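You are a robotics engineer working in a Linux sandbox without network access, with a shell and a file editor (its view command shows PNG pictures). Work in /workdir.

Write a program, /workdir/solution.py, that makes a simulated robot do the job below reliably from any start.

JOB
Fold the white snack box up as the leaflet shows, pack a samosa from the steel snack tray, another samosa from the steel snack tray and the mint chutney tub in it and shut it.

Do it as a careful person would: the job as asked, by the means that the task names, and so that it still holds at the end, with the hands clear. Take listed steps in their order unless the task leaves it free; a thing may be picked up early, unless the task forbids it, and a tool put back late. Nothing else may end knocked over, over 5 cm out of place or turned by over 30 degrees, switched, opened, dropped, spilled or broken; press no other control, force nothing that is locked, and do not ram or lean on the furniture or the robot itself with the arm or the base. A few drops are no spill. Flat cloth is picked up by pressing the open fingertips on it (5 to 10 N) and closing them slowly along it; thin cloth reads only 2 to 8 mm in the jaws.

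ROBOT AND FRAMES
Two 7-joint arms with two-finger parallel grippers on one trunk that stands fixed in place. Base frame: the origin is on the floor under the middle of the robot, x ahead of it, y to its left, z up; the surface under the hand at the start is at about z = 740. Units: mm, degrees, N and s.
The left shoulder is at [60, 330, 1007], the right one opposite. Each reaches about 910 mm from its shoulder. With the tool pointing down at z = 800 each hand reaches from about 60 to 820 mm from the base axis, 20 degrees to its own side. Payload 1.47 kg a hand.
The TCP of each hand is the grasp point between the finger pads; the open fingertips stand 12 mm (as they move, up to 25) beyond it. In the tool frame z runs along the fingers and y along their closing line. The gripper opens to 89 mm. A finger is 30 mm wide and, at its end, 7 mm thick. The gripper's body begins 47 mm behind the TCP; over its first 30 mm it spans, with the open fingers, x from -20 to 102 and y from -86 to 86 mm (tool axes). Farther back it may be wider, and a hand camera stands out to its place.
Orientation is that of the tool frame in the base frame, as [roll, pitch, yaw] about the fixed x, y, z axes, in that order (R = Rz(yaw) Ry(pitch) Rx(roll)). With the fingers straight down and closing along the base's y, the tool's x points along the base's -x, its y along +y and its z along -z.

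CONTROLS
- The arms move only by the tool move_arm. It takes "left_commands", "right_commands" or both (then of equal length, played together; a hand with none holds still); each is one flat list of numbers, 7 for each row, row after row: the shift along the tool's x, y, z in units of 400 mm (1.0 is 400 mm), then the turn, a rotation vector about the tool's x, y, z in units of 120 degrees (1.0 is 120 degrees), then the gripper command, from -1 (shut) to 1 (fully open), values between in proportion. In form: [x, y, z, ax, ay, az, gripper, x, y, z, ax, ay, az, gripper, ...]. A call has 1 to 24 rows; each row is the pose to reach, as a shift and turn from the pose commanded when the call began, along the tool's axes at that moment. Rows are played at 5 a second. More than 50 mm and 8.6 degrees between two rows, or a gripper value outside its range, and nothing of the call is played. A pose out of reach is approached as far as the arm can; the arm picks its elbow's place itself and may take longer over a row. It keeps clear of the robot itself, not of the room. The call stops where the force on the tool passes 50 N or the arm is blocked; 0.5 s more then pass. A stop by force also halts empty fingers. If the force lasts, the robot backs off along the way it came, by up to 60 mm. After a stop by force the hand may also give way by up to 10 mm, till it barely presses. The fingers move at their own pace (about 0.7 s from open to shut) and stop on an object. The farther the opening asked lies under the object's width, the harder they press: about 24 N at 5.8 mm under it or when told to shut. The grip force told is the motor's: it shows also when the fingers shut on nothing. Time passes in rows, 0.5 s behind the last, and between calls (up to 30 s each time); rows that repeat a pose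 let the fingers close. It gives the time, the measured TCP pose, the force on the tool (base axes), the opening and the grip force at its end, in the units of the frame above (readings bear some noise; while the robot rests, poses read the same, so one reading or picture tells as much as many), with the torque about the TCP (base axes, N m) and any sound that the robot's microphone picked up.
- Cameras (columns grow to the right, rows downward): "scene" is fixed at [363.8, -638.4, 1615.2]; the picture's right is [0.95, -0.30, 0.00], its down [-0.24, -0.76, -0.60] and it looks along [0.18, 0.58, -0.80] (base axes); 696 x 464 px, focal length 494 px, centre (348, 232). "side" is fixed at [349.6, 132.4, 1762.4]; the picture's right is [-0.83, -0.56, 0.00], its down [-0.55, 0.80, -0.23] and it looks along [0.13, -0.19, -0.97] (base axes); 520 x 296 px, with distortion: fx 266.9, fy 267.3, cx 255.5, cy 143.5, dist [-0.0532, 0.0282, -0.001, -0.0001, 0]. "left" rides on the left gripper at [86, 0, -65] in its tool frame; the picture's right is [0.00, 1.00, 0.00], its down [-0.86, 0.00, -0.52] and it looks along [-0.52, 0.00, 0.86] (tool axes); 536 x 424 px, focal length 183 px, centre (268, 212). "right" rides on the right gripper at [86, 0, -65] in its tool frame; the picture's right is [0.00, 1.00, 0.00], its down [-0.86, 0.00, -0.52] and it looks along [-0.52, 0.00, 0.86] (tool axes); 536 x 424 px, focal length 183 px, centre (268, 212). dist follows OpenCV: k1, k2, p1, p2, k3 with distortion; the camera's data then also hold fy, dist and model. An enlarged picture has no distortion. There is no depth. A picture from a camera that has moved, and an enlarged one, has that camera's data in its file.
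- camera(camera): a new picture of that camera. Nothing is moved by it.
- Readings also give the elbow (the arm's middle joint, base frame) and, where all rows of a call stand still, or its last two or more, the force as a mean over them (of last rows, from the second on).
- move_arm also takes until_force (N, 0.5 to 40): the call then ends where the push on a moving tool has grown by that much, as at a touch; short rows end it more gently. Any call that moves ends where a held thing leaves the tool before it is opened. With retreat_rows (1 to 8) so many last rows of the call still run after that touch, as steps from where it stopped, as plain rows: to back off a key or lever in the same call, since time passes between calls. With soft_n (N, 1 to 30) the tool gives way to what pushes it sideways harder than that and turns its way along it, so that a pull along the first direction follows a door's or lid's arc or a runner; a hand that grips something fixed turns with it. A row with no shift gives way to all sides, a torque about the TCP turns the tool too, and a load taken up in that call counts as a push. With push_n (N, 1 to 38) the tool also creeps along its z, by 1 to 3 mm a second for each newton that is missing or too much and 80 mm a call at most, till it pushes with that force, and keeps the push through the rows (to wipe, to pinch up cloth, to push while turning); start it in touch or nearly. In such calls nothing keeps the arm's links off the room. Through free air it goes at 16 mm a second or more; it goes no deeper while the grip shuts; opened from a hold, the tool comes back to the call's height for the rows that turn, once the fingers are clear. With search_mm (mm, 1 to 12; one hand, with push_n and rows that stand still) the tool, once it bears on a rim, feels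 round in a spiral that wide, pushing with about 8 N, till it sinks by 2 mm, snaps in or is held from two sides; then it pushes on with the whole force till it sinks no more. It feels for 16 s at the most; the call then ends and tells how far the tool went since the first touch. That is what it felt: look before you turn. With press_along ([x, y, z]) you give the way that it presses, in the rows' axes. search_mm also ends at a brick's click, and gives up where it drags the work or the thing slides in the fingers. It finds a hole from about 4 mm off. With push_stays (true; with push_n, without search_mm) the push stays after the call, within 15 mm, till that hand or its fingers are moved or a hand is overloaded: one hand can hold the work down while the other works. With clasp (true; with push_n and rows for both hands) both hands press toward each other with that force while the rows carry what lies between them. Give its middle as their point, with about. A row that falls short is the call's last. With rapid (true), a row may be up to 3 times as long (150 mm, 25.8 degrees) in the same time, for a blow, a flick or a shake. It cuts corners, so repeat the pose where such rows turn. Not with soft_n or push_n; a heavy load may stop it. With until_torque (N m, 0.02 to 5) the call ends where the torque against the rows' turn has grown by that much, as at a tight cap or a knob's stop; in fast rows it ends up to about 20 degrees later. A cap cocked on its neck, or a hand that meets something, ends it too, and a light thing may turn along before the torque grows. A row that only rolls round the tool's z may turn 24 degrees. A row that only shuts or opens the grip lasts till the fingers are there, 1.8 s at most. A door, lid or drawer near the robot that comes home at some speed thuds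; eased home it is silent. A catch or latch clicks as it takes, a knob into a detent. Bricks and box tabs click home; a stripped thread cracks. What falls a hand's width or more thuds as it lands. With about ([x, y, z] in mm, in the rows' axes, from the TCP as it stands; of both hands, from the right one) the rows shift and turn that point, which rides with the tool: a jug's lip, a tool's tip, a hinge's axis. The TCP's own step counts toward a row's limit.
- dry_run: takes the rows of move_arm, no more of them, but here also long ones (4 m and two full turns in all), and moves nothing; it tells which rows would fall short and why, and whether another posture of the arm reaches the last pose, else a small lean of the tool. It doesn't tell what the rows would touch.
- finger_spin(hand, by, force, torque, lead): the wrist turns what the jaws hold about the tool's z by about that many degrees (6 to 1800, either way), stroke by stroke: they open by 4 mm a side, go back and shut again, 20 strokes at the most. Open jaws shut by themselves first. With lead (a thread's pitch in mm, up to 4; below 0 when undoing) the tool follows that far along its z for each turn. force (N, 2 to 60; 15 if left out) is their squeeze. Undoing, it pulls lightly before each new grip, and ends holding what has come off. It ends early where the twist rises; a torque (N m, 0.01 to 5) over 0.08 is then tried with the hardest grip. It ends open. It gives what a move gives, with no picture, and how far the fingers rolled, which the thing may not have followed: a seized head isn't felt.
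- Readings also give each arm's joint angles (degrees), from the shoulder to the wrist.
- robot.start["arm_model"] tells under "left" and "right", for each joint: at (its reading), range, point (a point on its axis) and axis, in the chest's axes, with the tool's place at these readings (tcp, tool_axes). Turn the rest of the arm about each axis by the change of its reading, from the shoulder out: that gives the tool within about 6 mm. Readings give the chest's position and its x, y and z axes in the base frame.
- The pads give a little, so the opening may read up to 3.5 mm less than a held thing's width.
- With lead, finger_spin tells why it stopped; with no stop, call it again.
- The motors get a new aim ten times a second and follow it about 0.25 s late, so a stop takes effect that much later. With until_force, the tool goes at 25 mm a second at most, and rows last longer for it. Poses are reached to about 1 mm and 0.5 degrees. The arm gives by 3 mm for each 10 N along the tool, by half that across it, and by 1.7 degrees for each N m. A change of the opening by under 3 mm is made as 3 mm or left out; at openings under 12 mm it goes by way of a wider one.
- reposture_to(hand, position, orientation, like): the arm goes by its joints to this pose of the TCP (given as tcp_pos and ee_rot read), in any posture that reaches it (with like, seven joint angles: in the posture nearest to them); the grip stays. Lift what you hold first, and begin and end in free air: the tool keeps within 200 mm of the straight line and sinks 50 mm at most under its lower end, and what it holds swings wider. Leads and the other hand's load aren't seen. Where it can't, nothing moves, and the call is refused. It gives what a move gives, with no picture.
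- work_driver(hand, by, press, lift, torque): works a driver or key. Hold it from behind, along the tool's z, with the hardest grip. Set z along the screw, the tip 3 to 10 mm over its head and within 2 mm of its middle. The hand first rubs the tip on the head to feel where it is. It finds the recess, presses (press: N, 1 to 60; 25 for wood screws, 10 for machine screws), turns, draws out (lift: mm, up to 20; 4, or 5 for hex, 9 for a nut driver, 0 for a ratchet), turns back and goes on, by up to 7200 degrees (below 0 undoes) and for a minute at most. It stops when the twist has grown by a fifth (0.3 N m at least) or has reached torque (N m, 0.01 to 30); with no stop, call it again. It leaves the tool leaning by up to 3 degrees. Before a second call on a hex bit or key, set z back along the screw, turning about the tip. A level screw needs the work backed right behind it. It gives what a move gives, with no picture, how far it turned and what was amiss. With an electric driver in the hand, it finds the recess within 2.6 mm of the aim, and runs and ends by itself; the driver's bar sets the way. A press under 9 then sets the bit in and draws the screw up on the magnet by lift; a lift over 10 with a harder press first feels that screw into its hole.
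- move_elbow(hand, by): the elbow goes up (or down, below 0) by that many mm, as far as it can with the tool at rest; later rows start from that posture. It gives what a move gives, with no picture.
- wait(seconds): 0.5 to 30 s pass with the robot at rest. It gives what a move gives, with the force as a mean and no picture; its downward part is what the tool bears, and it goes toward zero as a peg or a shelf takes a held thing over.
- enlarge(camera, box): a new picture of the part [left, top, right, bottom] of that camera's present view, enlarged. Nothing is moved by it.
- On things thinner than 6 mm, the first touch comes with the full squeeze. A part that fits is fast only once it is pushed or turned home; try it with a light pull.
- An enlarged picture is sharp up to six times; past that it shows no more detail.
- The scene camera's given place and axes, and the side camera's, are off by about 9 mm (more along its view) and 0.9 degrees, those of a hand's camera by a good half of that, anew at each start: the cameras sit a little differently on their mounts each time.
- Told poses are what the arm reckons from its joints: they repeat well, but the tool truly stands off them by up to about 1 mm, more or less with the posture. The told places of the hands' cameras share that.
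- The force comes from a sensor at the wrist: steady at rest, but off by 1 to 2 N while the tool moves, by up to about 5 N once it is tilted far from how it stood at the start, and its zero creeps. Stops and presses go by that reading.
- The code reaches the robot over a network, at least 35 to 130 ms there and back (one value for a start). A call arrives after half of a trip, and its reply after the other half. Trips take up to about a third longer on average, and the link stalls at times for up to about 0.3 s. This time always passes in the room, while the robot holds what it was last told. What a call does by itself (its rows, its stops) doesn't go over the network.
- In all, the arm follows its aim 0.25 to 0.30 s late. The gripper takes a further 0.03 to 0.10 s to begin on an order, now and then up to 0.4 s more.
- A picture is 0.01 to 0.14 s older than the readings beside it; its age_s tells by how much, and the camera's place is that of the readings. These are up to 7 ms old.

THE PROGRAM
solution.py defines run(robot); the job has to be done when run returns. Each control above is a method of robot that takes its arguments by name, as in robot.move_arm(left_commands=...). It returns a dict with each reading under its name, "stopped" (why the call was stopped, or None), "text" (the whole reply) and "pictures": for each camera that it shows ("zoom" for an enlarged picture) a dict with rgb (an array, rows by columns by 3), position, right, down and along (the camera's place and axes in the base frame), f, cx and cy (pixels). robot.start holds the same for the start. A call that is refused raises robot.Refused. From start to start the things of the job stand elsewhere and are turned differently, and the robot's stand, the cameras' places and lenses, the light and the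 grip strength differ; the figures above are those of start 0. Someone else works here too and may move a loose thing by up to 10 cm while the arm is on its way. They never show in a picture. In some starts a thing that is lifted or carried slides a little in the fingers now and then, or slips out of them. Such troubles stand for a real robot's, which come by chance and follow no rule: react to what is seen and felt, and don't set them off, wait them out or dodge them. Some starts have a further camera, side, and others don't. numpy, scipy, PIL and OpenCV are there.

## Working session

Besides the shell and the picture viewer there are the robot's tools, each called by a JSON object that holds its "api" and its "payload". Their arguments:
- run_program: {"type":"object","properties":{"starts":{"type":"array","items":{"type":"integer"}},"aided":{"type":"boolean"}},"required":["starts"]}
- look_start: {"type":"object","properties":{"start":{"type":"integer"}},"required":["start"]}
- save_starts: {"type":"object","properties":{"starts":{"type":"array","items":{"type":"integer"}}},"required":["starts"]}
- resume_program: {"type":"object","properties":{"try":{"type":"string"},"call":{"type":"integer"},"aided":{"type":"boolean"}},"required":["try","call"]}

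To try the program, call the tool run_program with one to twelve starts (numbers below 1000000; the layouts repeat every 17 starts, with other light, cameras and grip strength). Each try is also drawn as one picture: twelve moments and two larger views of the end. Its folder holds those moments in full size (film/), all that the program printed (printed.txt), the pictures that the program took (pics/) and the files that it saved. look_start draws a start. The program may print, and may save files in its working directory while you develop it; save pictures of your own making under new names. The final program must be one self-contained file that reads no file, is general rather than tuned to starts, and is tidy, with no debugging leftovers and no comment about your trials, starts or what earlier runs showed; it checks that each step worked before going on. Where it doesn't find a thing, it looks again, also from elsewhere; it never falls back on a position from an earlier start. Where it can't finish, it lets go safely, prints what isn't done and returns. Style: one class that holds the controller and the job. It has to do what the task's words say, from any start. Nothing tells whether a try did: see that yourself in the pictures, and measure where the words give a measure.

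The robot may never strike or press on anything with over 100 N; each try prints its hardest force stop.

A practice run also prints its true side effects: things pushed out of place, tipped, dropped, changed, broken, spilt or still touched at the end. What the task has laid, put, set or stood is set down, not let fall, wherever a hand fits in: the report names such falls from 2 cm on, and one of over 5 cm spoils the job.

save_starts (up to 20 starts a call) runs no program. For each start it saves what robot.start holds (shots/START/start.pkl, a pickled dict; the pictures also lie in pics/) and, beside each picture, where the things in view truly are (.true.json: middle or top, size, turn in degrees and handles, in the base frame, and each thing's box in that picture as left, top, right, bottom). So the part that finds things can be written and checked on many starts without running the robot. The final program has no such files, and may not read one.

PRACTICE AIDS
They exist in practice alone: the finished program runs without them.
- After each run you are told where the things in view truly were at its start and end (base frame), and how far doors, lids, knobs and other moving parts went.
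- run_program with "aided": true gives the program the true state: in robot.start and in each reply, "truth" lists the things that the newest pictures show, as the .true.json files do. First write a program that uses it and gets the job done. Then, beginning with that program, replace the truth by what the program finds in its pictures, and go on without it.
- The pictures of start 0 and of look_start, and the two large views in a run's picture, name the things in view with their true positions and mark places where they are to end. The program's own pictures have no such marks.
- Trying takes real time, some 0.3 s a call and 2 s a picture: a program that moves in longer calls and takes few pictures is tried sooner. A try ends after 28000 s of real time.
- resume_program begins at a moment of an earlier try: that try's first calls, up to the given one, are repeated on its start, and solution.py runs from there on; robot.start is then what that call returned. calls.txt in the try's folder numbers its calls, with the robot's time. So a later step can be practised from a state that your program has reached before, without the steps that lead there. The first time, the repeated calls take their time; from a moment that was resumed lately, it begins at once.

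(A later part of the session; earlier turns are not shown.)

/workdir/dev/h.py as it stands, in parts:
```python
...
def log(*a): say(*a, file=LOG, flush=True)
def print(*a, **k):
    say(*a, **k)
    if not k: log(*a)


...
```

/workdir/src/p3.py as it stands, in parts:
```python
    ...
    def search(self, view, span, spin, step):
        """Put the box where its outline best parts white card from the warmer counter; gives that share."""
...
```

```bash
cd /workdir && cat src/p3.py src/p5.py
```

```text
    # ------------------------------------------------------------------ seeing the box

    def prepare(self, hand, picture):
        """A hand camera's picture with the maps that the searches use."""
        rgb = picture['rgb'].astype(np.float32)
        log = np.log(cv2.GaussianBlur(rgb, (0, 0), 0.6) + 12)
        grey = rgb.mean(axis=2)
        black = (grey < 0.3 * np.percentile(grey, 80)).astype(np.uint8)
        hidden = cv2.dilate(cv2.morphologyEx(black, cv2.MORPH_OPEN, np.ones((6, 6))), np.ones((7, 7)))
        view = SimpleNamespace(
            hand=hand, rgb=rgb, log=log, warmth=log[..., 0] - log[..., 2], f=picture['f'],
            centre=vec(picture['cx'], picture['cy']) - 0.5, position=np.array(picture['position'], float),
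            axes=np.array([picture['right'], picture['down'], picture['along']], float).T)
        hidden[:3], hidden[int(view.centre[1] + 0.8 * view.f):], hidden[:, :3], hidden[:, -3:] = 1, 1, 1, 1
        rays = unit(np.dstack([*((np.indices(grey.shape)[::-1].T - view.centre) / view.f).T, np.ones(grey.shape)])) @ view.axes.T
        other, axes = self.measured(other_hand(hand))
        balls = [(other - back * axes[:, 2], 56) for back in range(85, 250, 40)]
        if self.carrying == hand:
            balls.append((self.measured(hand)[0], 38))
        for centre, radius in balls:
            hidden[rays @ (centre - view.position) > np.sqrt(np.sum((centre - view.position) ** 2) - radius ** 2)] = 1
        view.clear = (1 - hidden).astype(np.float32)
        return view

    def photograph(self, hand):
        reply = self.note(self.robot.camera(camera=hand))
        return self.prepare(hand, reply['pictures'][hand])

    def eye(self, view, state=None):
        """The camera's place and axes, corrected for its mounting error."""
        state = self.state if state is None else state
        shift, spin = state[MOUNT[view.hand]].reshape(2, 3)
        position = view.position + view.axes @ shift + vec(*state[OFFSET[view.hand]], 0)
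        return position, view.axes @ Rotation.from_rotvec(spin, degrees=True).as_matrix()

    def project(self, view, points, state=None):
        position, axes = self.eye(view, state)
        p = (points - position) @ axes
        return np.where(p[..., 2:] > 20, p[..., :2] / np.maximum(p[..., 2:], 20) * view.f + view.centre, -50)

    def frame(self, state=None):
        """The box frame's origin and axes. It is left-handed where the lid lies to the left."""
        x, y, yaw = (self.state if state is None else state)[POSE]
        return vec(x, y, COUNTER), np.column_stack([way(yaw) * self.handedness, way(yaw + 90), UP])

    def placed(self, state):
        """Each panel's rotation and shift from the flat blank to the base frame."""
        origin, axes = self.frame(state)
        rotations, shifts = folded(state)
        return axes @ rotations, origin + shifts @ axes.T

    def edges_in(self, view, state):
        """The edge samples that this view should show: as a dark cut face, as an outline or as the ridge of a fold."""
        rotations, shifts = self.placed(state)
        own = rotations[EDGES.panel]
        points = np.einsum('nij,nj->ni', own, EDGES.point) + shifts[EDGES.panel]
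        normals, faces = np.einsum('nij,nj->ni', own, EDGES.normal), own[:, :, 2]
        eye = self.eye(view, state)[0]
        rays, ranges = unit(points - eye), np.linalg.norm(points - eye, axis=1)
        width, facing = -2 * np.sum(normals * rays, axis=1) * view.f / ranges, np.sign(np.sum(faces * rays, axis=1))
        across = unit(np.cross(np.cross(normals, faces), rays))
        across *= np.sign(np.sum(across * normals, axis=1))[:, None]
        fold = state[EDGES.crease] * ~EDGES.cut
        dark, ridge = EDGES.cut & (width > 1.1), (fold > 30) & (facing > 0)
        offset = normals * np.tan(np.radians(fold.clip(0, 100) / 2))[:, None] - faces * (facing * ~dark)[:, None]
        points = points + offset
        ranges = np.linalg.norm(points - eye, axis=1)

        def first_card(targets):
            lines = np.einsum('pji,nj->pni', rotations, unit(targets - eye))
            starts = np.einsum('pji,pj->pi', rotations, eye - shifts)[:, None]
            reach = (1 - starts[..., 2]) / (lines[..., 2] + 1e-9)
            hit = (panel_at(starts + reach[..., None] * lines) == np.arange(len(NAMES))[:, None]) & (reach > 0)
            return np.where(hit, reach, np.inf).min(axis=0)

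        aside = across * (1.5 + 2 * ranges / view.f)[:, None]
        ahead, beyond, within = first_card(points), first_card(points + aside), first_card(points - aside)
        uv = self.project(view, points, state)
        shown = (dark | ridge | EDGES.cut & (beyond > ranges + 12)) & (np.minimum(ahead, beyond) > ranges - 0.8 - 4 * ridge)
        shown &= (pixels(view.clear, uv) > 0.99) & (within > ranges - 15)
        return SimpleNamespace(
            panel=EDGES.panel[shown], flat=(EDGES.point + np.einsum('nji,nj->ni', own, offset))[shown], point=points[shown],
            across=across[shown], uv=uv[shown], normal=unit(self.project(view, points + across, state)[shown] - uv[shown]),
            dark=dark[shown], width=width[shown], scale=np.maximum(view.f / ranges[shown], 1),
            outline=(np.isinf(beyond) & np.isfinite(within))[shown])

    @staticmethod
    def response(view, edges, offsets):
        """How much the picture looks like each edge, at these offsets (pixels) along its normal."""
        along = edges.normal[:, None, ::-1] * (1, -1)

        def profile(shift):
            uv = edges.uv[:, None] + edges.normal[:, None] * (offsets * edges.scale[:, None] + shift[:, None])[..., None]
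            return np.mean([pixels(view.log, uv + along * k) for k in (-1.5, 0, 1.5)], axis=0)

        span = np.where(edges.dark, edges.width / 2 + 1.2, 0.9)
        before, middle, after = profile(-span), profile(0 * span), profile(span)
        valley = np.minimum(before, after)[..., 2] - middle[..., 2] + 0.2 * (before + after - 2 * middle)[..., 2]
        step = after - before
        step = np.hypot(step.mean(axis=2), step[..., 0] - step[..., 2])
        return np.where(edges.dark[:, None], valley / 0.2, step / 0.08)

    def search(self, view, span, spin, step):
        """Put the box where its outline best parts white card from the warmer counter; gives that share."""
        edges = self.edges_in(view, self.state)
        keep = np.flatnonzero(edges.outline)
        if len(keep) < 12:
            return 0
        keep = keep[::len(keep) // 150 + 1]
        origin = self.frame()[0]
        probes = np.array([edges.point[keep] + edges.across[keep] * step * k for k in (0.8, -0.8)]) - origin
        warmth = cv2.GaussianBlur(view.warmth, (0, 0), 0.5 + step / 6)
        grid = np.arange(-span, span + 1e-6, step)
        shifts = np.array([(x, y, 0) for x in grid for y in grid])
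        best = (-1, None)
        for angle in np.arange(-spin, spin + 1e-6, step * 0.4):
            uv = self.project(view, origin + (probes @ turn(UP, angle).T)[:, None] + shifts[None, :, None])
            outside, inside = pixels(warmth, uv)
            scores = np.mean(np.tanh((outside - inside) / 0.06) * pixels(view.clear, uv).min(axis=0), axis=1)
            best = max(best, (scores.max(), (*shifts[scores.argmax(), :2], angle)))
        self.state[POSE] += best[1]
        return best[0]

    def search_crease(self, view, name):
        """Set a crease to the angle at which the edges that swing with it show best; gives how well they show."""
        _, hinge, away, _ = PANELS[name]
        family = [name]
        for other in NAMES:
            family += [other] * (PANELS[other][0] in family)
        lowest, highest = -48 if name.endswith(' ear') else 0, 60 if name.endswith((' wall', 'floor')) else 120
        angles = np.append(np.arange(lowest, highest + 1, 3), self.angle(name))
        state, scores = self.state.copy(), []
        for angle in angles:
            state[CREASE[name]] = angle
            edges = self.edges_in(view, state)
            swinging = np.isin(edges.panel, [NAMES.index(other) for other in family])
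            swinging &= (edges.flat - vec(*hinge, 0)) @ way(away) > 8
            strength = np.tanh(self.response(view, edges, vec(-1, 0, 1)).max(axis=1).clip(0) ** 2)
            scores.append(np.sum(strength[swinging] - 0.3) - 0.1 * min(abs(angle - self.angle(name)), 20))
        self.state[CREASE[name]] = angles[int(np.argmax(scores))]
        return max(scores)

    def fit(self, views, slack, radii=(5, 2.5, 1.5)):
        """Fit the state to the edges in the views; slack says how far each entry may be off. Gives the share of edges found."""
        free, prior = np.flatnonzero(slack), self.state.copy()
        for radius in radii:
            offsets, matches, expected = np.arange(-radius, radius + 0.1, 0.25), [], 0
            for view in views:
                edges = self.edges_in(view, self.state)
                response = self.response(view, edges, offsets)
                peak = np.argmax(response * np.exp(-0.3 * (offsets / radius) ** 2), axis=1)
                found = (response[np.arange(len(peak)), peak] > 0.6) & (peak > 0) & (peak < len(offsets) - 1)
                seen = edges.uv + edges.normal * (offsets[peak] * edges.scale)[:, None]
                gauge = edges.normal / edges.scale[:, None]
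                matches.append((view, edges.panel[found], edges.flat[found], gauge[found], seen[found]))
                expected += len(peak)

            def misses(values):
                state = prior.copy()
                state[free] = values
                rotations, shifts = self.placed(state)
                out = []
                for view, panel, flat, gauge, seen in matches:
                    points = np.einsum('nij,nj->ni', rotations[panel], flat) + shifts[panel]
                    out.append(np.sum((self.project(view, points, state) - seen) * gauge, axis=1) / (0.3 * radius + 0.3))
                return np.concatenate(out + [(values - prior[free]) / slack[free]])

            result = least_squares(misses, self.state[free], loss='cauchy', x_scale=slack[free], max_nfev=12)
            self.state[free] = result.x
        return np.sum(abs(result.fun[:-len(free)]) < 1.3) / max(expected, 40)

    # ------------------------------------------------------------------ making room

    def laid(self, poses, points):
        """Where points of the box frame lie on the counter, for many poses (x, y, yaw) of the box."""
        x, y, c, s = points[:, 0] * self.handedness, points[:, 1], cos(poses[:, 2:]), sin(poses[:, 2:])
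        return np.dstack([poses[:, :1] + c * x - s * y, poses[:, 1:2] + s * x + c * y])

    def room(self, field, poses, circles):
        """By how many mm these circles of the box frame stay within a map's free part, for many poses of the box."""
        return np.min(self.mapped(field, self.laid(poses, circles)) - circles[:, 2], axis=1, initial=np.inf)

    def reach(self, hand, poses, wrists):
        """By how many mm each pose of the box lets a hand's wrist go to these places (x, y, the camera's heading)."""
        spots, camera = self.laid(poses, wrists), poses[:, 2:] + 90 + (wrists[:, 2] - 90) * self.handedness
        out = spots - self.shoulder[hand][:2]
        distance, twist = np.linalg.norm(out, axis=2), wrap(camera - heading(out.T).T)
        to_other = np.linalg.norm(spots - self.shoulder[other_hand(hand)][:2], axis=2)
        return np.min([700 - distance, distance - 205, to_other - 235, 3 * (165 - abs(twist))], axis=(0, 2), initial=np.inf)

    def elbow_room(self, poses):
        """By how many mm the wrist that pries up the near side clears the forearm of the hand that holds the floor."""
        holding, prying = self.laid(poses, vec([0, -55], [116, 5])).transpose(1, 0, 2)
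        forearm = unit(self.shoulder[self.hands['front']][:2] - holding)
        along = np.sum((prying - holding) * forearm, axis=1, keepdims=True).clip(0)
        return np.linalg.norm(prying - holding - forearm * along, axis=1) - 110

    def margin(self, poses, stage):
        """By how many mm each pose of the box leaves a stage the room and the reach that it needs."""
        needs = NEEDS[stage]
        margins = [self.room(self.to_things, poses, needs.card), self.room(self.to_things, poses, needs.clear),
                   self.room(self.to_edge, poses, needs.card) + 35, self.room(self.to_edge, poses, needs.firm)]
        if stage == 'sides':
            margins.append(self.elbow_room(poses))
        return np.min(margins + [self.reach(hand, poses, getattr(needs, role)) for role, hand in self.hands.items()], axis=0)

    def better_pose(self, stage):
        """A pose of the box that suits this stage and more of the next ones than its present pose does, or None."""
        here, ahead = self.state[POSE], list(NEEDS)[list(NEEDS).index(stage):]
        steps = np.arange(-168, 169, 8)
        moves = np.stack(np.meshgrid(steps, steps, np.arange(-48, 49, 4)), axis=-1).reshape(-1, 3)
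        moves = moves[np.argsort(abs(moves).sum(axis=1))]
        if stage != next(iter(NEEDS)) and self.margin(here[None], stage)[0] >= 0:
            return None
        touching = min(self.room(self.to_things, here[None], NEEDS[stage].card)[0] - 3, 0)
        for part in (0.15, 0.3, 0.5, 0.75):
            moves = moves[self.room(self.to_things, here + moves * part, NEEDS[stage].card) >= touching]
        lasting = np.minimum.accumulate([self.margin(here + moves, name) for name in ahead])
        worth = 50 * (lasting >= 0) + 50 * (lasting >= 6) + np.clip(lasting, -40, 14)
        best = np.argmax(worth.sum(axis=0) + 9 * worth[0] - np.hypot(moves[:, 0], moves[:, 1]) / 8 - abs(moves[:, 2]) / 2)
        gained = np.sum(lasting[:, best] >= 0) > np.sum(lasting[:, 0] >= 0) or lasting[0, 0] < min(lasting[0, best] - 4, 0)
        return here + moves[best] if gained else None

    def poses_along(self, start, goal, pose_of):
        """The hand poses that pose_of() gives while the box is thought to go from one pose to another."""
        known, poses = self.state[POSE].copy(), []
        for part in np.linspace(0, 1, 5):
            self.state[POSE] = start + (goal - start) * part
            poses.append(pose_of())
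        self.state[POSE] = known
        return poses

    def side_grip(self, hand, poses):
        """How one open hand best bears on a flat side wall: so narrow a panel turns with the fingers."""
        def ease(grip):
            x, camera = grip
            return min(self.reach(hand, poses, vec([x, 0, camera])).min(),
                       self.room(self.to_edge, poses, vec([x, -45, 15], [x, 45, 15])).min(),
                       self.room(self.to_things, poses, vec([x + 86 * cos(camera), 0, 0])).min())

        x, camera = max(((x, camera) for x in (-124, 124) for camera in (0, 180)), key=ease)
        return {hand: ((x, 0, 2), camera, 89)}

    def drag(self, goal, alone=False):
        """Draw the open blank along under the fingertips of both hands, or of the lid's hand alone; it lags behind them."""
        here = self.state[POSE].copy()
        shift = (goal - here) * min(1, 130 / np.linalg.norm((goal - here) * (1, 1, 3)))
        ends = np.array([here - 0.15 * shift, here + 1.2 * shift])
        grips = self.side_grip(self.hands['lid'], ends) if alone else {
            self.hands['front']: ((0, -130, 2), 180, 0), self.hands['lid']: ((0, 200, 2), 180, 0)}
        paths = {hand: self.poses_along(*ends, lambda: self.between(*grip)) for hand, grip in grips.items()}
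        for hand, path in paths.items():
            self.travel(hand, (path[0][0] + 3 * UP, *path[0][1:]))
        force = 14 if alone else 9
        self.play({hand: [(None, None, None)] * 6 for hand in paths}, push_n=force)
        paths = {hand: [(vec(*p[:2], self.aim[hand][0][2]), r, w) for p, r, w in path] for hand, path in paths.items()}
        self.play(paths, 10, push_n=force)
        self.state[POSE] += shift
        for hand in paths:
            self.rise(hand, 125)

    def hold_tray(self, hand):
        """Hold the tray down by the long rim that is farther from the box."""
        middle, across, width = self.tray
        rims = [middle + way(across) * side * (width / 2 - 6) for side in (-1, 1)]
        rim = max(rims, key=lambda spot: np.linalg.norm(spot - self.place(0, 0, 0)))
        camera = min((across, across + 180), key=lambda angle: abs(wrap(angle - heading(rim - self.shoulder[hand]))))
        self.travel(hand, (rim + 60 * UP, self.tool_axes(camera), 60))
        if not self.move(hand, [(rim + 22 * UP, None, None)], 4, until_force=4):
            raise Trouble("the tray's rim was not felt")
        self.press(hand, 14, push_stays=True)

    def clear_tray(self):
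        """If the tray stands on the blank, draw the blank out from under it by the shortest way."""
        card, shifts = NEEDS['sides'].card, np.concatenate([ROUND * distance for distance in range(4, 160, 4)])
        for _ in range(4):
            if self.room(self.to_tray, self.state[None, POSE], card)[0] > -4:
                return
            goals = self.state[POSE] + shifts
            self.hold_tray(self.hands['front'])
            self.drag(goals[np.argmax(self.room(self.to_things, goals, card).clip(None, 12))], alone=True)
            self.rise(self.hands['front'], 125)
            self.inspect(self.hands['lid'], 70)
        raise Trouble('the blank would not come out from under the tray')

    def turn_round(self):
        """Turn a blank whose lid points at the tray, by the way that keeps it clear of things and well on the counter."""
        hand, wanted, card = self.hands['lid'], 90 + 90 * self.handedness, NEEDS['sides'].card[::2]
        if abs(wrap(self.state[POSE][2] - wanted)) < 60:
            return
        axes = np.arange(200, 760, 20), -self.handedness * np.arange(-160, 760, 20), np.arange(0, 360, 7.5)
        grid = np.stack(np.meshgrid(*axes, indexing='ij'), axis=-1)
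        poses = grid.reshape(-1, 3)
        room = np.min([self.room(self.to_things, poses, card), self.room(self.to_edge, poses, card) + 75,
                       220 - abs(np.linalg.norm(poses[:, :2] - self.shoulder[hand][:2], axis=1) - 470)], axis=0)
        toll = (1 + np.maximum(35 - room, 0) ** 2 / 50).reshape(grid.shape[:3])
        to_go, turned = np.full(toll.shape, np.inf), abs(wrap(grid[..., 2] - wanted)) < 20
        to_go[turned] = -np.min([self.margin(grid[turned], stage) for stage in NEEDS], axis=0).clip(None, 10)
        for _ in range(120):
            to_go = np.minimum(to_go, ndimage.minimum_filter(to_go, 3, mode=('nearest', 'nearest', 'wrap')) + toll)
        self.hover(self.hands['front'], self.supply + 200 * UP)
        for _ in range(24):
            self.inspect(hand, 70)
            shifts = grid - self.state[POSE]
            shifts[..., 2] = wrap(shifts[..., 2])
            distance = np.linalg.norm(shifts * (1, 1, 3), axis=-1)
            start = node = np.unravel_index(np.argmin(distance), distance.shape)
            for _ in range(4):
                around = [tuple((node + np.array(step) - 1) % toll.shape) for step in np.ndindex(3, 3, 3)]
                node = min(around, key=lambda near: to_go[near] + 0.01 * np.sum(np.subtract(near, node) != 0))
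            if turned[start] and distance[node] < 60:
                return
            self.drag(self.state[POSE] + shifts[node], alone=True)
        raise Trouble('the blank would not turn round')

    def pinch_front(self):
        """Hold the box by the middle of its locked front wall."""
        hand = self.hands['front']
        self.travel(hand, self.between((0, -77.3, 70), 180, 36))
        if self.move(hand, [self.between((0, -77.3, 36), 180, 36)], 5, until_force=4):
            raise Trouble('something is in the way of the hand that holds the box')
        self.holding = SimpleNamespace(hand=hand, hold=None, at=self.in_box(self.aim[hand][0]))
        self.move(hand, [(None, None, 0)] * 2)
        if self.reading[f'{hand}_grip_width'] < 2:
            raise Trouble('the front wall is not between the fingers')

    def pull(self, goal):
        """Slide the box along by its front wall."""
        self.pinch_front()
        path = self.poses_along(self.state[POSE].copy(), goal, lambda: self.between((0, -77.3, 33), 180, 0))
        self.move(self.hands['front'], path[1:], 12)
        self.state[POSE] = goal
        self.release()

    def release(self):
        if self.holding:
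            hand, self.holding = self.holding.hand, None
            if self.aim[hand][2] < 36:
                self.move(hand, [(None, None, 36)] * 2)
            self.rise(hand, 125)

    def set_upright(self):
        """Pinning the raised lid down has tipped the box up behind it; press it back onto the counter by its front wall."""
        hand = self.hands['front']
        self.park(other_hand(hand))
        for _ in range(3):
            tilt = self.angle('floor')
            path = [self.between((0, 79.6 - 157 * cos(a) + 57 * sin(a), 1 + 157 * sin(a) + 57 * cos(a)), -90, 16)
                    for a in np.linspace(tilt + 8, 0, 6)]
            self.travel(hand, path[0], 170)
            self.move(hand, path, 5, until_force=4)
            self.hover(hand, self.place(0, 0, 190), -90, 190)
            view, known, fits = self.photograph(hand), self.state, []
            for angles in ((0, tilt + 5), (tilt, 0)):
                self.state = known.copy()
                self.state[TIP] = angles
                fits.append((self.locate(view), self.state))
                if fits[-1][0] > 0.8:
                    break
            self.state = max(fits, key=lambda fit: fit[0])[1]
            if self.angle('floor') == 0:
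                return
        raise Trouble('the box would not stand on its floor again')

    def park(self, hand):
        y, camera = (-200, -90) if hand == self.hands['front'] else (340, 90)
        self.hover(hand, self.place(0, y, 190), camera, 150)

    def get_ready(self, stage):
        """Bring the box to where a stage can be done, and pin it down with the hand that the stage leaves free."""
        hold = NEEDS[stage].hold
        if self.holding and self.holding.hold == hold and self.margin(self.state[None, POSE], stage)[0] >= 0:
            return
        self.release()
        if self.angle('floor') > 0:
            self.set_upright()
        if stage == 'sides':
            self.clear_tray()
            self.turn_round()
        role, y, force, lean = hold or ('front', -70, 0, 0)
        hand = self.hands[role]
        for _ in range(6):
            self.park(other_hand(hand))
            self.inspect(hand, y + (-30 if role == 'front' else 30))
            goal = self.better_pose(stage)
            if goal is None:
                break
            if self.angle('front wall') > 80:
                self.pull(goal)
            else:
                self.drag(goal)
        else:
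            raise Trouble('the box would not slide to where there is room')
        if self.margin(self.state[None, POSE], stage)[0] < -12:
            raise Trouble('there is no room for this on the counter')
        if hold:
            side = -90 if role == 'front' else 90
            if self.arms_met:
                self.travel(hand, self.blade((0, y, 150), side, side, lean, 46))
                self.reposture(hand, *self.aim[hand][:2], swivel=35)
            self.travel(hand, self.blade((0, y, 62), side, side, lean, 46))
            if y > 80:
                self.state[TIP] = self.angle('back wall') - 5, 0
            if self.move(hand, [self.blade((0, y, 5), side, side, lean, 46)], 5, until_force=4):
                raise Trouble('something is in the way of the hand that holds the box')
            self.tare(hand)
            self.holding = SimpleNamespace(hand=hand, hold=hold, at=self.in_box(self.aim[hand][0]))
            for part in (0.35, 1):
                self.press(hand, part * force, rows=8, push_stays=True, soft_n=1.5)
            if self.felt(hand)[2] < force / 2:
                raise Trouble('the box is not held down')
            if y > 80:
                self.inspect(self.hands['lid'], 262, 'floor')
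```

```bash
cd /workdir && cat dev/h.py; for s in 153 154 155 158 159 160; do echo "#### $s"; sed -n '/== front wall/,/== back wall/p' runs/097_start$s/log.txt | cut -c1-260; done
```

```text
# ---------------------------------------------------------------- development harness
import pickle, sys, base64, zlib, traceback
np.set_printoptions(precision=1, suppress=True, linewidth=200)
CHEAT = False
STOP = None
CHECKPOINT = None
VERBOSE = ()
SHORT = {n: {'lid': 'lid', 'flap': 'flap', 'wall top': 'top', 'inner wall': 'inn', 'front wall': 'front', 'back wall': 'back'}.get(n) or ''.join(w[0] for w in n.split()).upper() for n in NAMES}

LOG = open('log.txt', 'w')
say = print
def log(*a): say(*a, file=LOG, flush=True)
def print(*a, **k):
    say(*a, **k)
    if not k: log(*a)


class Spy:
    def __init__(s, robot):
        s.r, s.start, s.Refused, s.n, s.truth, s.things, s.pics = robot, robot.start, robot.Refused, 0, {}, [], 0
        s.take(robot.start); s.log = open('trace.txt', 'w'); s.owner = None

    def take(s, r):
        if r.get('truth'):
            s.things = r['truth']
        for t in r.get('truth') or []:
            s.truth[t['name'].replace('white snack box ', '')] = t

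    def __getattr__(s, name):
        def call(**k):
            s.n += 1
            r = getattr(s.r, name)(**k); s.take(r)
            chain = '>'.join(f.name for f in traceback.extract_stack()[:-1] if f.name in dir(Packer) and f.name not in ('run', 'do', 'play', 'move'))
            b = s.owner
            line = f'{s.n} {r.get("time", 0):.0f}s {chain} {name}'
            if 'left_tcp_pos' in r and name != 'camera' and b is not None:
                for h in HANDS:
                    if h + '_commands' in k or k.get('hand') == h or name == 'wait' or np.linalg.norm(r[h + '_force']) > 6:
                        R = Rotation.from_euler('xyz', r[h + '_ee_rot'], degrees=True).as_matrix()
                        line += f' | {h[0]} {b.in_box(np.array(r[h + "_tcp_pos"]) + R[:, 2] * tip_length(r[h + "_grip_width"]))} F{np.array(r[h + "_force"]) @ b.frame()[1]} w{r[h + "_grip_width"]:.1f}/{r[h + "_grip_force"]:.0f} j{np.array(r[h + "_joint angles"])[[2, 6]].round()}'
                line += ' ' + b.told()
            line += ''.join(' !! ' + l for l in r['text'].splitlines() if l.startswith('heard') or 'short' in l) + (' STOP ' + r['stopped'] if r.get('stopped') else '')
            print(line, file=s.log, flush=True)
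            return r
        return call


class Dev(Packer):
    def true_state(s):
        T = s.robot.truth
        if 'white snack box' not in T: return None
        st = s.state.copy(); b = T['white snack box']
        st[POSE] = *b['centre'][:2], st[2] + wrap(b['yaw'] - st[2])
        for n in NAMES[1:]:
            a, c = ('right', 'left') if s.handedness > 0 else ('left', 'right')
            k = n.replace('near', a).replace('far', c).replace('flap', 'lid flap').replace('wing', 'lid wing')
            if k in T: st[CREASE[n]] = T[k]['now']
        tilt = b.get('tilt') or 0
        if tilt > 6:
            st[CREASE['floor']] = tilt; st[CREASE['back wall']] -= tilt
            st[:2] -= way(st[2] + 90)[:2] * 79.6 * (1 - cos(tilt))
        else:
            st[CREASE['floor']] = 0
        return st

    def told(s):
        t = s.true_state()
        return '' if t is None else '|| ' + ' '.join(f'{SHORT[n]}:{t[CREASE[n]]:.0f}' for n in NAMES if abs(t[CREASE[n]]) > .9) + ' @%.0f,%.0f,%.0f' % tuple(t[POSE])

    def photograph(s, hand):
        reply = s.note(s.robot.camera(camera=hand))
        v = s.prepare(hand, reply['pictures'][hand])
        s.robot.pics += 1; v.number = s.robot.n
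        pickle.dump(dict(hand=hand, picture=reply['pictures'][hand], tcp=s.measured(hand), tcps={h: s.measured(h) for h in HANDS}, state=s.state.copy(), truth=s.true_state(), things=s.robot.things,
                         handedness=s.handedness, carrying=s.carrying, tint=s.tint), open(f'v{s.robot.n:04d}.pkl', 'wb'))
        return v

    def locate(s, view, creases=()):
        ok = super().locate(view, creases); t = s.true_state()
        d = pickle.load(open(f'v{view.number:04d}.pkl', 'rb')); d['creases'] = creases; d['result'] = s.state.copy(); pickle.dump(d, open(f'v{view.number:04d}.pkl', 'wb'))
        if t is None:
            log(f'  #{view.number} {s.reading["time"]:.0f}s', ok, s.state[POSE], *[f'{SHORT[n]}:{s.angle(n):.0f}' for n in creases]); return ok
        e = s.state - t
        log(f'  #{view.number} {s.reading["time"]:.0f}s', f'{ok:.2f}' if ok else 'FAILED', e[POSE], *[f'{SHORT[n]}:{t[CREASE[n]]:.0f}({e[CREASE[n]]:+.0f})' for n in NAMES if n in creases or abs(e[CREASE[n]]) > 4])
        if CHEAT:
            if not ok or abs(e[POSE]).max() > 2.5: s.state[POSE] = t[POSE]
            s.state[3:] = t[3:]
            return True
        return ok

    def better_pose(s, stage):
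        g = super().better_pose(stage)
        if g is not None: log('  move by', g - s.state[POSE], np.array([s.margin(g[None], n)[0] for n in NEEDS]).round())
        return g

    def do(s, stage):
        keep = {k: v for k, v in vars(s).items() if k not in ('robot', 'do', 'survey')}
        pickle.dump(keep, open(f'ck_{stage.replace(" ", "_")}.pkl', 'wb'))
        log(f'== {stage} call {s.robot.n} t {s.reading["time"]:.0f}', s.told())
        if stage == STOP: raise SystemExit
        super().do(stage)

    def run(s):
        super().run()
        print('END', s.reading['time'], s.told())


def run(robot):
    spy = Spy(robot)
    if CHECKPOINT:
        stage, n, blob = CHECKPOINT
        b = Dev.__new__(Dev); vars(b).update(pickle.loads(zlib.decompress(base64.b64decode(blob)))); b.robot = spy; spy.n = n; b.arms_met = getattr(b, 'arms_met', False)
        b.survey = lambda: None
        do = b.do; order = list(NEEDS)
        b.do = lambda st: do(st) if order.index(st) >= order.index(stage) else None
    else:
        b = Dev(spy)
    spy.owner = b
    try:
        b.run()
    except SystemExit:
        pass
#### 153
== front wall call 177 t 398 || NS:90 NBE:88 NFE:90 FS:89 FBE:88 FFE:90 @466,-164,179
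  #179 400s 0.88 [ 0.4 -0.1  0.2]
  #195 441s 0.93 [ 0.5 -3.1  0.2] front:40(-1) top:6(-4) inn:43(+5) NFE:90(-4)
== back wall call 216 t 481 || front:90 top:89 inn:90 NS:90 NBE:88 NFE:90 FS:89 FBE:88 FFE:90 @466,-164,179
#### 154
== front wall call 143 t 327 || NS:90 NBE:90 NFE:89 FS:90 FBE:90 FFE:89 @431,-233,186
  #148 334s 0.88 [-0.8  0.7  0.2]
  move by [ 48.  16. -28.] [ -4.  28. -73.  28.  37. -28. -28. -28. -34.  58.]
  #159 363s 0.89 [ 0.1  1.1 -0.3]
  #165 376s 0.92 [ 1.2  0.9 -0.3]
  #182 420s 0.96 [ 0.3 -1.  -0.3] front:41(+0) top:11(-9) inn:38(+9)
== back wall call 201 t 457 || front:90 top:90 inn:89 NS:90 NBE:90 NFE:90 FS:90 FBE:90 FFE:90 @473,-214,163
#### 155
== front wall call 150 t 328 || NS:90 NBE:89 NFE:89 FS:91 FBE:89 FFE:89 @450,-111,181
  #152 330s 0.86 [-0.5  0.2  0.1]
  #168 372s 0.87 [-0.2 -2.1  0.1] front:41(-1) inn:43(+5)
== back wall call 192 t 416 || front:90 top:93 inn:86 NS:90 NBE:89 NFE:90 FS:91 FBE:89 FFE:90 @450,-112,181
#### 158
== front wall call 196 t 436 || NS:90 NBE:89 NFE:88 FS:90 FBE:90 FFE:89 @518,-105,552
  #198 438s 0.87 [-0.2  2.3 -0.2]
  #214 479s 0.94 [ 0.2  1.8 -0.3] front:41(+1) inn:42(+3)
== back wall call 233 t 516 || front:90 top:89 inn:90 NS:90 NBE:89 NFE:90 FS:90 FBE:89 FFE:90 @518,-105,552
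#### 159
== front wall call 143 t 312 || NS:89 NBE:88 NFE:89 FS:91 FBE:90 FFE:88 @517,-98,188
  #145 315s 0.84 [-2.2 -0.2 -0.6] NBE:88(+4)
  #162 358s 0.87 [-2.7 -2.1  0.4] front:42(-0) inn:40(+4) NBE:88(+4)
== back wall call 181 t 395 || front:90 top:91 inn:89 NS:90 NBE:88 NFE:90 FS:91 FBE:90 FFE:90 @518,-99,187
#### 160
== front wall call 145 t 322 || NS:90 NBE:90 NFE:89 FS:90 FBE:88 FFE:89 @402,-183,182
  #147 325s 0.84 [1.4 1.8 0.1] FFE:89(+6)
  #163 367s 0.88 [ 0.5  0.2 -0. ] front:42(-1) inn:40(+6) FFE:89(+5)
== back wall call 182 t 406 || front:90 top:90 inn:89 NS:90 NBE:90 NFE:90 FS:90 FBE:88 FFE:90 @403,-183,182
```

```bash
cd /workdir && cat > /tmp/fw.py <<'E'
import glob,re,numpy as np
rows=[]
for d in sorted(glob.glob('runs/0[7-9]*_start*')):
    try: L=open(d+'/log.txt').read(); T=open(d+'/trace.txt').read()
    except: continue
    m=re.search(r'== front wall.*?== back wall',L,re.S)
    if not m: continue
    es=[[float(v) for v in x.split()] for x in re.findall(r'#\d+ \d+s [\d.]+ \[([^\]]*)\]',m.group(0))]
    if len(es)<2 or '(' not in m.group(0): continue
    lines=[l for l in T.splitlines() if 'lock_front>press' in l]
    n=[i+1 for i,l in enumerate(lines) if 'click' in l]
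    rows.append((es[-2][1],es[-1][1],len(lines)))
    print(d[5:],es[-2],es[-1],len(lines),n)
r=np.array(rows); print(r.mean(0),r.std(0))
E
python3 /tmp/fw.py; grep 'raise_front\|roll_front\|lock_front' runs/097_start153/trace.txt | cut -c1-330
```

```text
093_start136 [0.7, 0.7, -0.3] [0.4, -1.0, -0.3] 3 [2]
093_start139 [-0.2, 1.8, 0.3] [-1.0, -0.2, 0.2] 3 [2]
093_start141 [0.1, 0.9, -0.5] [0.8, -0.9, -0.5] 3 [2]
093_start143 [0.5, 0.4, -0.3] [0.2, -1.5, -0.2] 3 [2]
093_start144 [-0.5, 2.0, -0.3] [-0.3, 0.7, -0.3] 3 [2]
093_start145 [-1.3, 0.3, -0.3] [-1.4, -1.9, -0.4] 3 [3]
093_start148 [-0.2, 1.2, -0.4] [-1.1, -1.2, -0.4] 3 [2]
093_start149 [-0.8, 1.2, 0.1] [-0.7, 0.0, 0.0] 3 [2]
093_start152 [1.5, 0.1, 0.2] [1.9, -1.7, 0.1] 3 [2]
094_start106 [-0.8, 0.8, -0.5] [-0.7, -0.9, -0.5] 3 [2]
094_start112 [0.6, 0.4, -0.0] [0.1, -1.3, -0.2] 3 [3]
094_start137 [-0.4, 1.5, -0.0] [-1.1, -0.1, -0.0] 3 [2]
094_start138 [-0.1, 1.4, 0.3] [-0.1, -0.8, 0.3] 3 [2]
095_start140 [-0.8, 2.1, 0.2] [-0.7, -0.2, 0.2] 3 [2]
095_start146 [0.4, 0.8, 0.1] [1.0, -0.8, 0.0] 3 [2]
097_start153 [0.4, -0.1, 0.2] [0.5, -3.1, 0.2] 5 [5]
097_start154 [1.2, 0.9, -0.3] [0.3, -1.0, -0.3] 3 [2]
097_start155 [-0.5, 0.2, 0.1] [-0.2, -2.1, 0.1] 7 [7]
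097_start158 [-0.2, 2.3, -0.2] [0.2, 1.8, -0.3] 3 [3]
097_start159 [-2.2, -0.2, -0.6] [-2.7, -2.1, 0.4] 3 [2]
097_start160 [1.4, 1.8, 0.1] [0.5, 0.2, -0.0] 3 [2]
097_start162 [0.2, 2.3, -0.3] [-0.6, 0.4, -0.3] 3 [2]
097_start164 [-0.2, 1.4, 0.3] [-0.7, -0.4, 0.3] 3 [2]
097_start165 [-0.1, 0.5, 0.3] [-0.2, -0.6, 0.4] 3 [2]
097_start167 [0.5, 0.4, 0.3] [0.7, -0.7, 0.1] 3 [2]
[ 1.004 -0.776  3.24 ] [0.73836576 1.00370514 0.86162637]
180 403s fold_front>raise_front>pry>travel move_arm | l [  -0.1 -213.9    7.6] F[-0.8 -0.5  0. ] w15.7/0 j[-16. 130.] | r [-1.1 54.1  1.2] F[ 0.2  1.  23.6] w48.8/6 j[ 14. 110.] || NS:90 NBE:88 NFE:90 FS:89 FBE:88 FFE:90 @466,-164,179
181 405s fold_front>raise_front>pry move_arm | l [   0.5 -213.8    3.5] F[-0.8 -0.7 -0.4] w16.0/0 j[-16. 130.] | r [-1.1 54.1  1.2] F[ 0.1  0.8 23.3] w48.8/7 j[ 14. 110.] || NS:90 NBE:88 NFE:90 FS:89 FBE:88 FFE:90 @466,-164,179 STOP stopped in row 6 (left hand): the force on the tool changed by as much as was asked; the commande
182 407s fold_front>raise_front>pry>press move_arm | l [  -0.4 -209.5    3.3] F[-1.4 -5.8  0.6] w15.7/0 j[-16. 130.] | r [-1.1 54.1  1.2] F[ 0.2  1.1 23.3] w48.8/6 j[ 14. 110.] || NS:90 NBE:88 NFE:90 FS:89 FBE:88 FFE:90 @466,-164,179
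183 410s fold_front>raise_front>pry move_arm | l [  -0.3 -207.8   16.9] F[-0.9 -6.6  0.1] w15.7/0 j[-16. 130.] | r [-1.1 54.5  1.2] F[ 0.2  1.9 23.3] w48.8/6 j[ 14. 110.] || top:6 inn:6 NS:90 NBE:88 NFE:90 FS:89 FBE:88 FFE:90 @466,-164,179
184 414s fold_front>raise_front>pry move_arm | l [  -0.4 -197.7   37.3] F[-0.6 -7.4  2.5] w15.7/0 j[-16. 131.] | r [-1.  54.7  1.2] F[ 0.2  1.8 23.2] w48.8/6 j[ 14. 110.] || top:17 inn:20 NS:90 NBE:88 NFE:90 FS:89 FBE:88 FFE:90 @466,-164,179
185 417s fold_front>raise_front>pry move_arm | l [  -0.9 -179.8   51.6] F[-0.5 -4.2  3.7] w15.7/0 j[-16. 132.] | r [-1.  54.7  1.2] F[ 0.1  2.  23.3] w48.8/6 j[ 14. 110.] || top:17 inn:46 NS:90 NBE:88 NFE:90 FS:89 FBE:88 FFE:90 @466,-164,179
186 418s fold_front>raise_front>pry move_arm | l [   0.3 -210.9   46.5] F[-0.8 -0.8 -0.5] w15.7/0 j[-17. 130.] | r [-1.1 54.6  1.2] F[ 0.4  2.  23.5] w48.8/6 j[ 14. 110.] || top:5 inn:19 NS:90 NBE:88 NFE:90 FS:89 FBE:88 FFE:90 @466,-164,179
187 420s fold_front>raise_front>pry>settle move_arm | l [   0.1 -210.3   12.9] F[-0.9 -0.4 -0.1] w15.7/0 j[-16. 130.] | r [-1.1 54.7  1.1] F[ 0.4  0.8 23.6] w48.8/6 j[ 14. 110.] || top:5 inn:19 NS:90 NBE:88 NFE:90 FS:89 FBE:88 FFE:90 @466,-164,179
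188 420s fold_front>raise_front move_arm | l [   0.7 -212.7    8.5] F[-0.2 -0.5  0. ] w15.7/0 j[-12. 118.] | r [-1.  54.6  1.2] F[ 0.4  1.3 23.9] w48.8/6 j[ 14. 110.] || top:5 inn:19 NS:90 NBE:88 NFE:90 FS:89 FBE:88 FFE:90 @466,-164,179
189 426s fold_front>raise_front move_arm | l [   0.3 -170.7   39.5] F[-0.7 -2.7  0.8] w15.7/0 j[-11. 123.] | r [-1.  54.8  1.1] F[-0.   1.5 23.7] w48.8/6 j[ 14. 110.] || top:17 inn:56 NS:90 NBE:88 NFE:90 FS:89 FBE:88 FFE:90 @466,-164,179
190 429s fold_front>raise_front move_arm | l [   0.  -123.3   68.6] F[-0.4 -2.4  0.2] w15.7/0 j[-10. 128.] | r [-1.  54.8  1.1] F[ 0.1  1.3 23.5] w48.8/6 j[ 14. 110.] || front:34 top:17 inn:73 NS:90 NBE:88 NFE:90 FS:89 FBE:88 FFE:90 @466,-164,179
191 433s fold_front>raise_front move_arm | l [  0.1 -67.6  69. ] F[-0.6 -1.5  1.6] w15.7/0 j[ -9. 132.] | r [-1.  54.8  1.2] F[-0.1  1.6 23.1] w48.8/6 j[ 14. 110.] || front:78 top:16 inn:76 NS:90 NBE:88 NFE:90 FS:89 FBE:88 FFE:90 @466,-164,179
192 436s fold_front>raise_front>wait wait | l [  0.  -68.   68.9] F[ 0.  -1.   1.7] w15.7/0 j[ -9. 132.] | r [-1.  54.7  1.1] F[ 0.5  1.3 23.8] w48.8/6 j[ 14. 110.] || front:77 top:16 inn:76 NS:90 NBE:88 NFE:90 FS:89 FBE:88 FFE:90 @466,-164,179
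193 439s fold_front>raise_front move_arm | l [   0.3 -165.9   75.2] F[-0.5 -0.6 -0.2] w15.7/0 j[-12. 125.] | r [-1.  54.8  1.1] F[ 0.2  1.5 23.8] w48.8/6 j[ 14. 110.] || front:40 top:6 inn:43 NS:90 NBE:88 NFE:90 FS:89 FBE:88 FFE:90 @466,-164,179
196 446s fold_front>roll_front>travel move_arm | l [  -0.2 -178.3   70.9] F[0.2 0.1 0.1] w40.0/0 j[7. 8.] | r [-0.8 51.7  1.1] F[ 0.4  1.  23.8] w48.8/6 j[ 14. 110.] || front:40 top:6 inn:43 NS:90 NBE:88 NFE:90 FS:89 FBE:88 FFE:90 @466,-164,179
197 447s fold_front>roll_front move_arm | l [   0.7 -145.1   67.6] F[ 0.1 -0.6  0.3] w40.0/0 j[ 7. 12.] | r [-0.8 51.6  1.1] F[ 0.7  1.3 23.7] w48.8/6 j[ 14. 110.] || front:47 top:7 inn:47 NS:90 NBE:88 NFE:90 FS:89 FBE:88 FFE:90 @466,-164,179
198 450s fold_front>roll_front move_arm | l [   0.1 -109.3   70.3] F[-0.1 -1.1  0.8] w34.7/0 j[ 8. 17.] | r [-0.8 51.6  1.1] F[ 0.7  1.2 23.9] w48.8/6 j[ 14. 110.] || front:64 top:10 inn:59 NS:90 NBE:88 NFE:90 FS:89 FBE:88 FFE:90 @466,-164,179
199 453s fold_front>roll_front move_arm | l [  0.1 -89.4  60.8] F[-0.8 -0.7  2.1] w41.2/1 j[ 8. 19.] | r [-0.7 51.6  1.1] F[ 0.5  1.1 23.6] w48.8/6 j[ 14. 110.] || front:79 top:13 inn:73 NS:90 NBE:88 NFE:90 FS:89 FBE:88 FFE:90 @466,-164,179
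200 456s fold_front>roll_front move_arm | l [  0.1 -73.9  53.1] F[-0.5 -0.2  2.7] w35.6/1 j[ 8. 21.] | r [-0.7 51.6  1.1] F[ 0.5  1.1 24. ] w48.8/6 j[ 14. 110.] || front:90 top:15 inn:82 NS:90 NBE:88 NFE:90 FS:89 FBE:88 FFE:90 @466,-164,179
201 457s fold_front>roll_front move_arm | l [  0.1 -64.8  46.1] F[ 1.1 -3.4  3.8] w36.4/2 j[ 8. 22.] | r [-0.7 51.7  1.1] F[ 0.4  1.3 23.6] w48.8/6 j[ 14. 110.] || front:90 top:15 inn:91 NS:90 NBE:88 NFE:90 FS:89 FBE:88 FFE:90 @466,-164,179
202 459s fold_front>roll_front move_arm | l [  0.1 -66.3  39.4] F[ 0.2 -2.5  3.9] w32.8/2 j[ 6. 24.] | r [-0.7 51.8  1.1] F[ 0.8  1.3 23.6] w48.8/6 j[ 14. 110.] || front:90 top:15 inn:106 NS:90 NBE:88 NFE:90 FS:89 FBE:88 FFE:90 @466,-164,179
203 460s fold_front>roll_front move_arm | l [ -0.1 -68.3  34. ] F[ 0.7 -3.6  4.1] w28.1/3 j[ 1. 32.] | r [-0.7 51.8  1.1] F[ 0.5  1.6 23.5] w48.8/6 j[ 14. 110.] || front:90 top:14 inn:120 NS:90 NBE:88 NFE:90 FS:89 FBE:88 FFE:90 @466,-164,179
204 461s fold_front>roll_front move_arm | l [  0.1 -72.1  30.1] F[-1.  -2.5  3.3] w20.9/2 j[-2. 38.] | r [-0.7 51.8  1.1] F[ 0.7  1.2 23.8] w48.8/6 j[ 14. 110.] || front:90 top:14 inn:135 NS:90 NBE:88 NFE:90 FS:89 FBE:88 FFE:90 @466,-164,179
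205 463s fold_front>roll_front move_arm | l [  0.1 -74.8  27.8] F[-0.1 -1.8  4. ] w14.8/7 j[-5. 43.] | r [-0.7 51.8  1.1] F[ 0.4  1.5 23.6] w48.8/6 j[ 14. 110.] || front:90 top:26 inn:135 NS:90 NBE:88 NFE:90 FS:89 FBE:88 FFE:90 @466,-164,179
206 464s fold_front>roll_front move_arm | l [  0.2 -79.2  26.5] F[ 1.7 -6.6  7.5] w6.8/10 j[-5. 42.] | r [-0.7 51.8  1.1] F[ 0.4  1.3 23.4] w48.8/6 j[ 14. 110.] || front:90 top:51 inn:127 NS:90 NBE:88 NFE:90 FS:89 FBE:88 FFE:90 @466,-164,179
207 467s fold_front>lock_front move_arm | l [  2.3 -80.4  30.3] F[1.  3.  1.1] w12.8/2 j[-45.  99.] | r [-0.8 51.7  1. ] F[ 0.5  1.1 23.6] w48.8/6 j[ 14. 110.] || front:90 top:48 inn:128 NS:90 NBE:88 NFE:90 FS:89 FBE:88 FFE:90 @466,-164,179
208 468s fold_front>lock_front move_arm | l [  1.1 -80.9  25.3] F[0.2 2.3 3.3] w12.8/1 j[-45.  99.] | r [-0.7 51.6  1. ] F[ 0.6  0.8 23.5] w48.8/6 j[ 14. 110.] || front:90 top:50 inn:128 NS:90 NBE:88 NFE:90 FS:89 FBE:88 FFE:90 @466,-164,179
209 470s fold_front>lock_front>press move_arm | l [  1.6 -81.2  18.5] F[1.  1.4 6.2] w12.4/0 j[-44. 100.] | r [-0.7 51.6  1.1] F[ 0.5  0.9 23.6] w48.8/6 j[ 14. 110.] || front:90 top:52 inn:127 NS:91 NBE:88 NFE:90 FS:89 FBE:88 FFE:90 @466,-164,179
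210 472s fold_front>lock_front>press move_arm | l [  1.8 -80.5  15.9] F[ 4.7 -1.2 18.8] w12.1/0 j[-44.  99.] | r [-0.6 51.6  1.1] F[-0.   0.9 23.2] w48.8/5 j[ 14. 110.] || front:90 top:72 inn:107 NS:91 NBE:88 NFE:90 FS:89 FBE:88 FFE:90 @466,-164,179
211 474s fold_front>lock_front>press move_arm | l [  1.9 -79.9  15.2] F[ 6.4 -4.5 27.1] w12.1/0 j[-43.  99.] | r [-0.6 51.7  1.1] F[-0.2  1.6 22.5] w48.8/6 j[ 14. 110.] || front:90 top:72 inn:107 NS:91 NBE:88 NFE:90 FS:89 FBE:88 FFE:90 @466,-164,179
212 476s fold_front>lock_front>press move_arm | l [  1.8 -80.5  15.1] F[1.3 0.7 8.3] w10.1/22 j[-43.  99.] | r [-0.7 51.6  1. ] F[ 0.3  1.3 23.3] w48.8/6 j[ 14. 110.] || front:90 top:73 inn:107 NS:91 NBE:88 NFE:90 FS:89 FBE:88 FFE:90 @466,-164,179
213 478s fold_front>lock_front>press move_arm | l [  1.1 -80.3  14.2] F[ 7.3 -5.1 29.3] w11.5/0 j[-43.  99.] | r [-0.6 51.7  1.1] F[-0.1  1.  22.5] w48.8/5 j[ 14. 110.] || front:90 top:91 inn:90 NS:90 NBE:88 NFE:90 FS:89 FBE:88 FFE:90 @466,-164,179 !! heard: click, click
214 479s fold_front>lock_front move_arm | l [  1.3 -81.2  15.2] F[ 0.7  0.9 10.1] w29.5/0 j[-44.  99.] | r [-0.7 51.6  1.1] F[ 0.3  1.  23.3] w48.8/6 j[ 14. 110.] || front:90 top:91 inn:90 NS:90 NBE:88 NFE:90 FS:89 FBE:88 FFE:90 @466,-164,179
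215 480s fold_front>lock_front>rise>settle move_arm | l [  2.2 -82.3  77.3] F[ 0.1 -0.2  0.3] w29.5/0 j[-45.  94.] | r [-0.7 51.6  1. ] F[ 0.2  1.2 23. ] w48.8/6 j[ 14. 110.] || front:90 top:89 inn:90 NS:90 NBE:88 NFE:90 FS:89 FBE:88 FFE:90 @466,-164,179
216 481s fold_front>lock_front>rise>settle move_arm | l [  1.4 -80.9  91.5] F[ 0.  -0.8  0.6] w29.5/0 j[-45.  91.] | r [-0.8 51.6  1. ] F[ 0.4  1.3 23.5] w48.8/7 j[ 14. 110.] || front:90 top:89 inn:90 NS:90 NBE:88 NFE:90 FS:89 FBE:88 FFE:90 @466,-164,179
```

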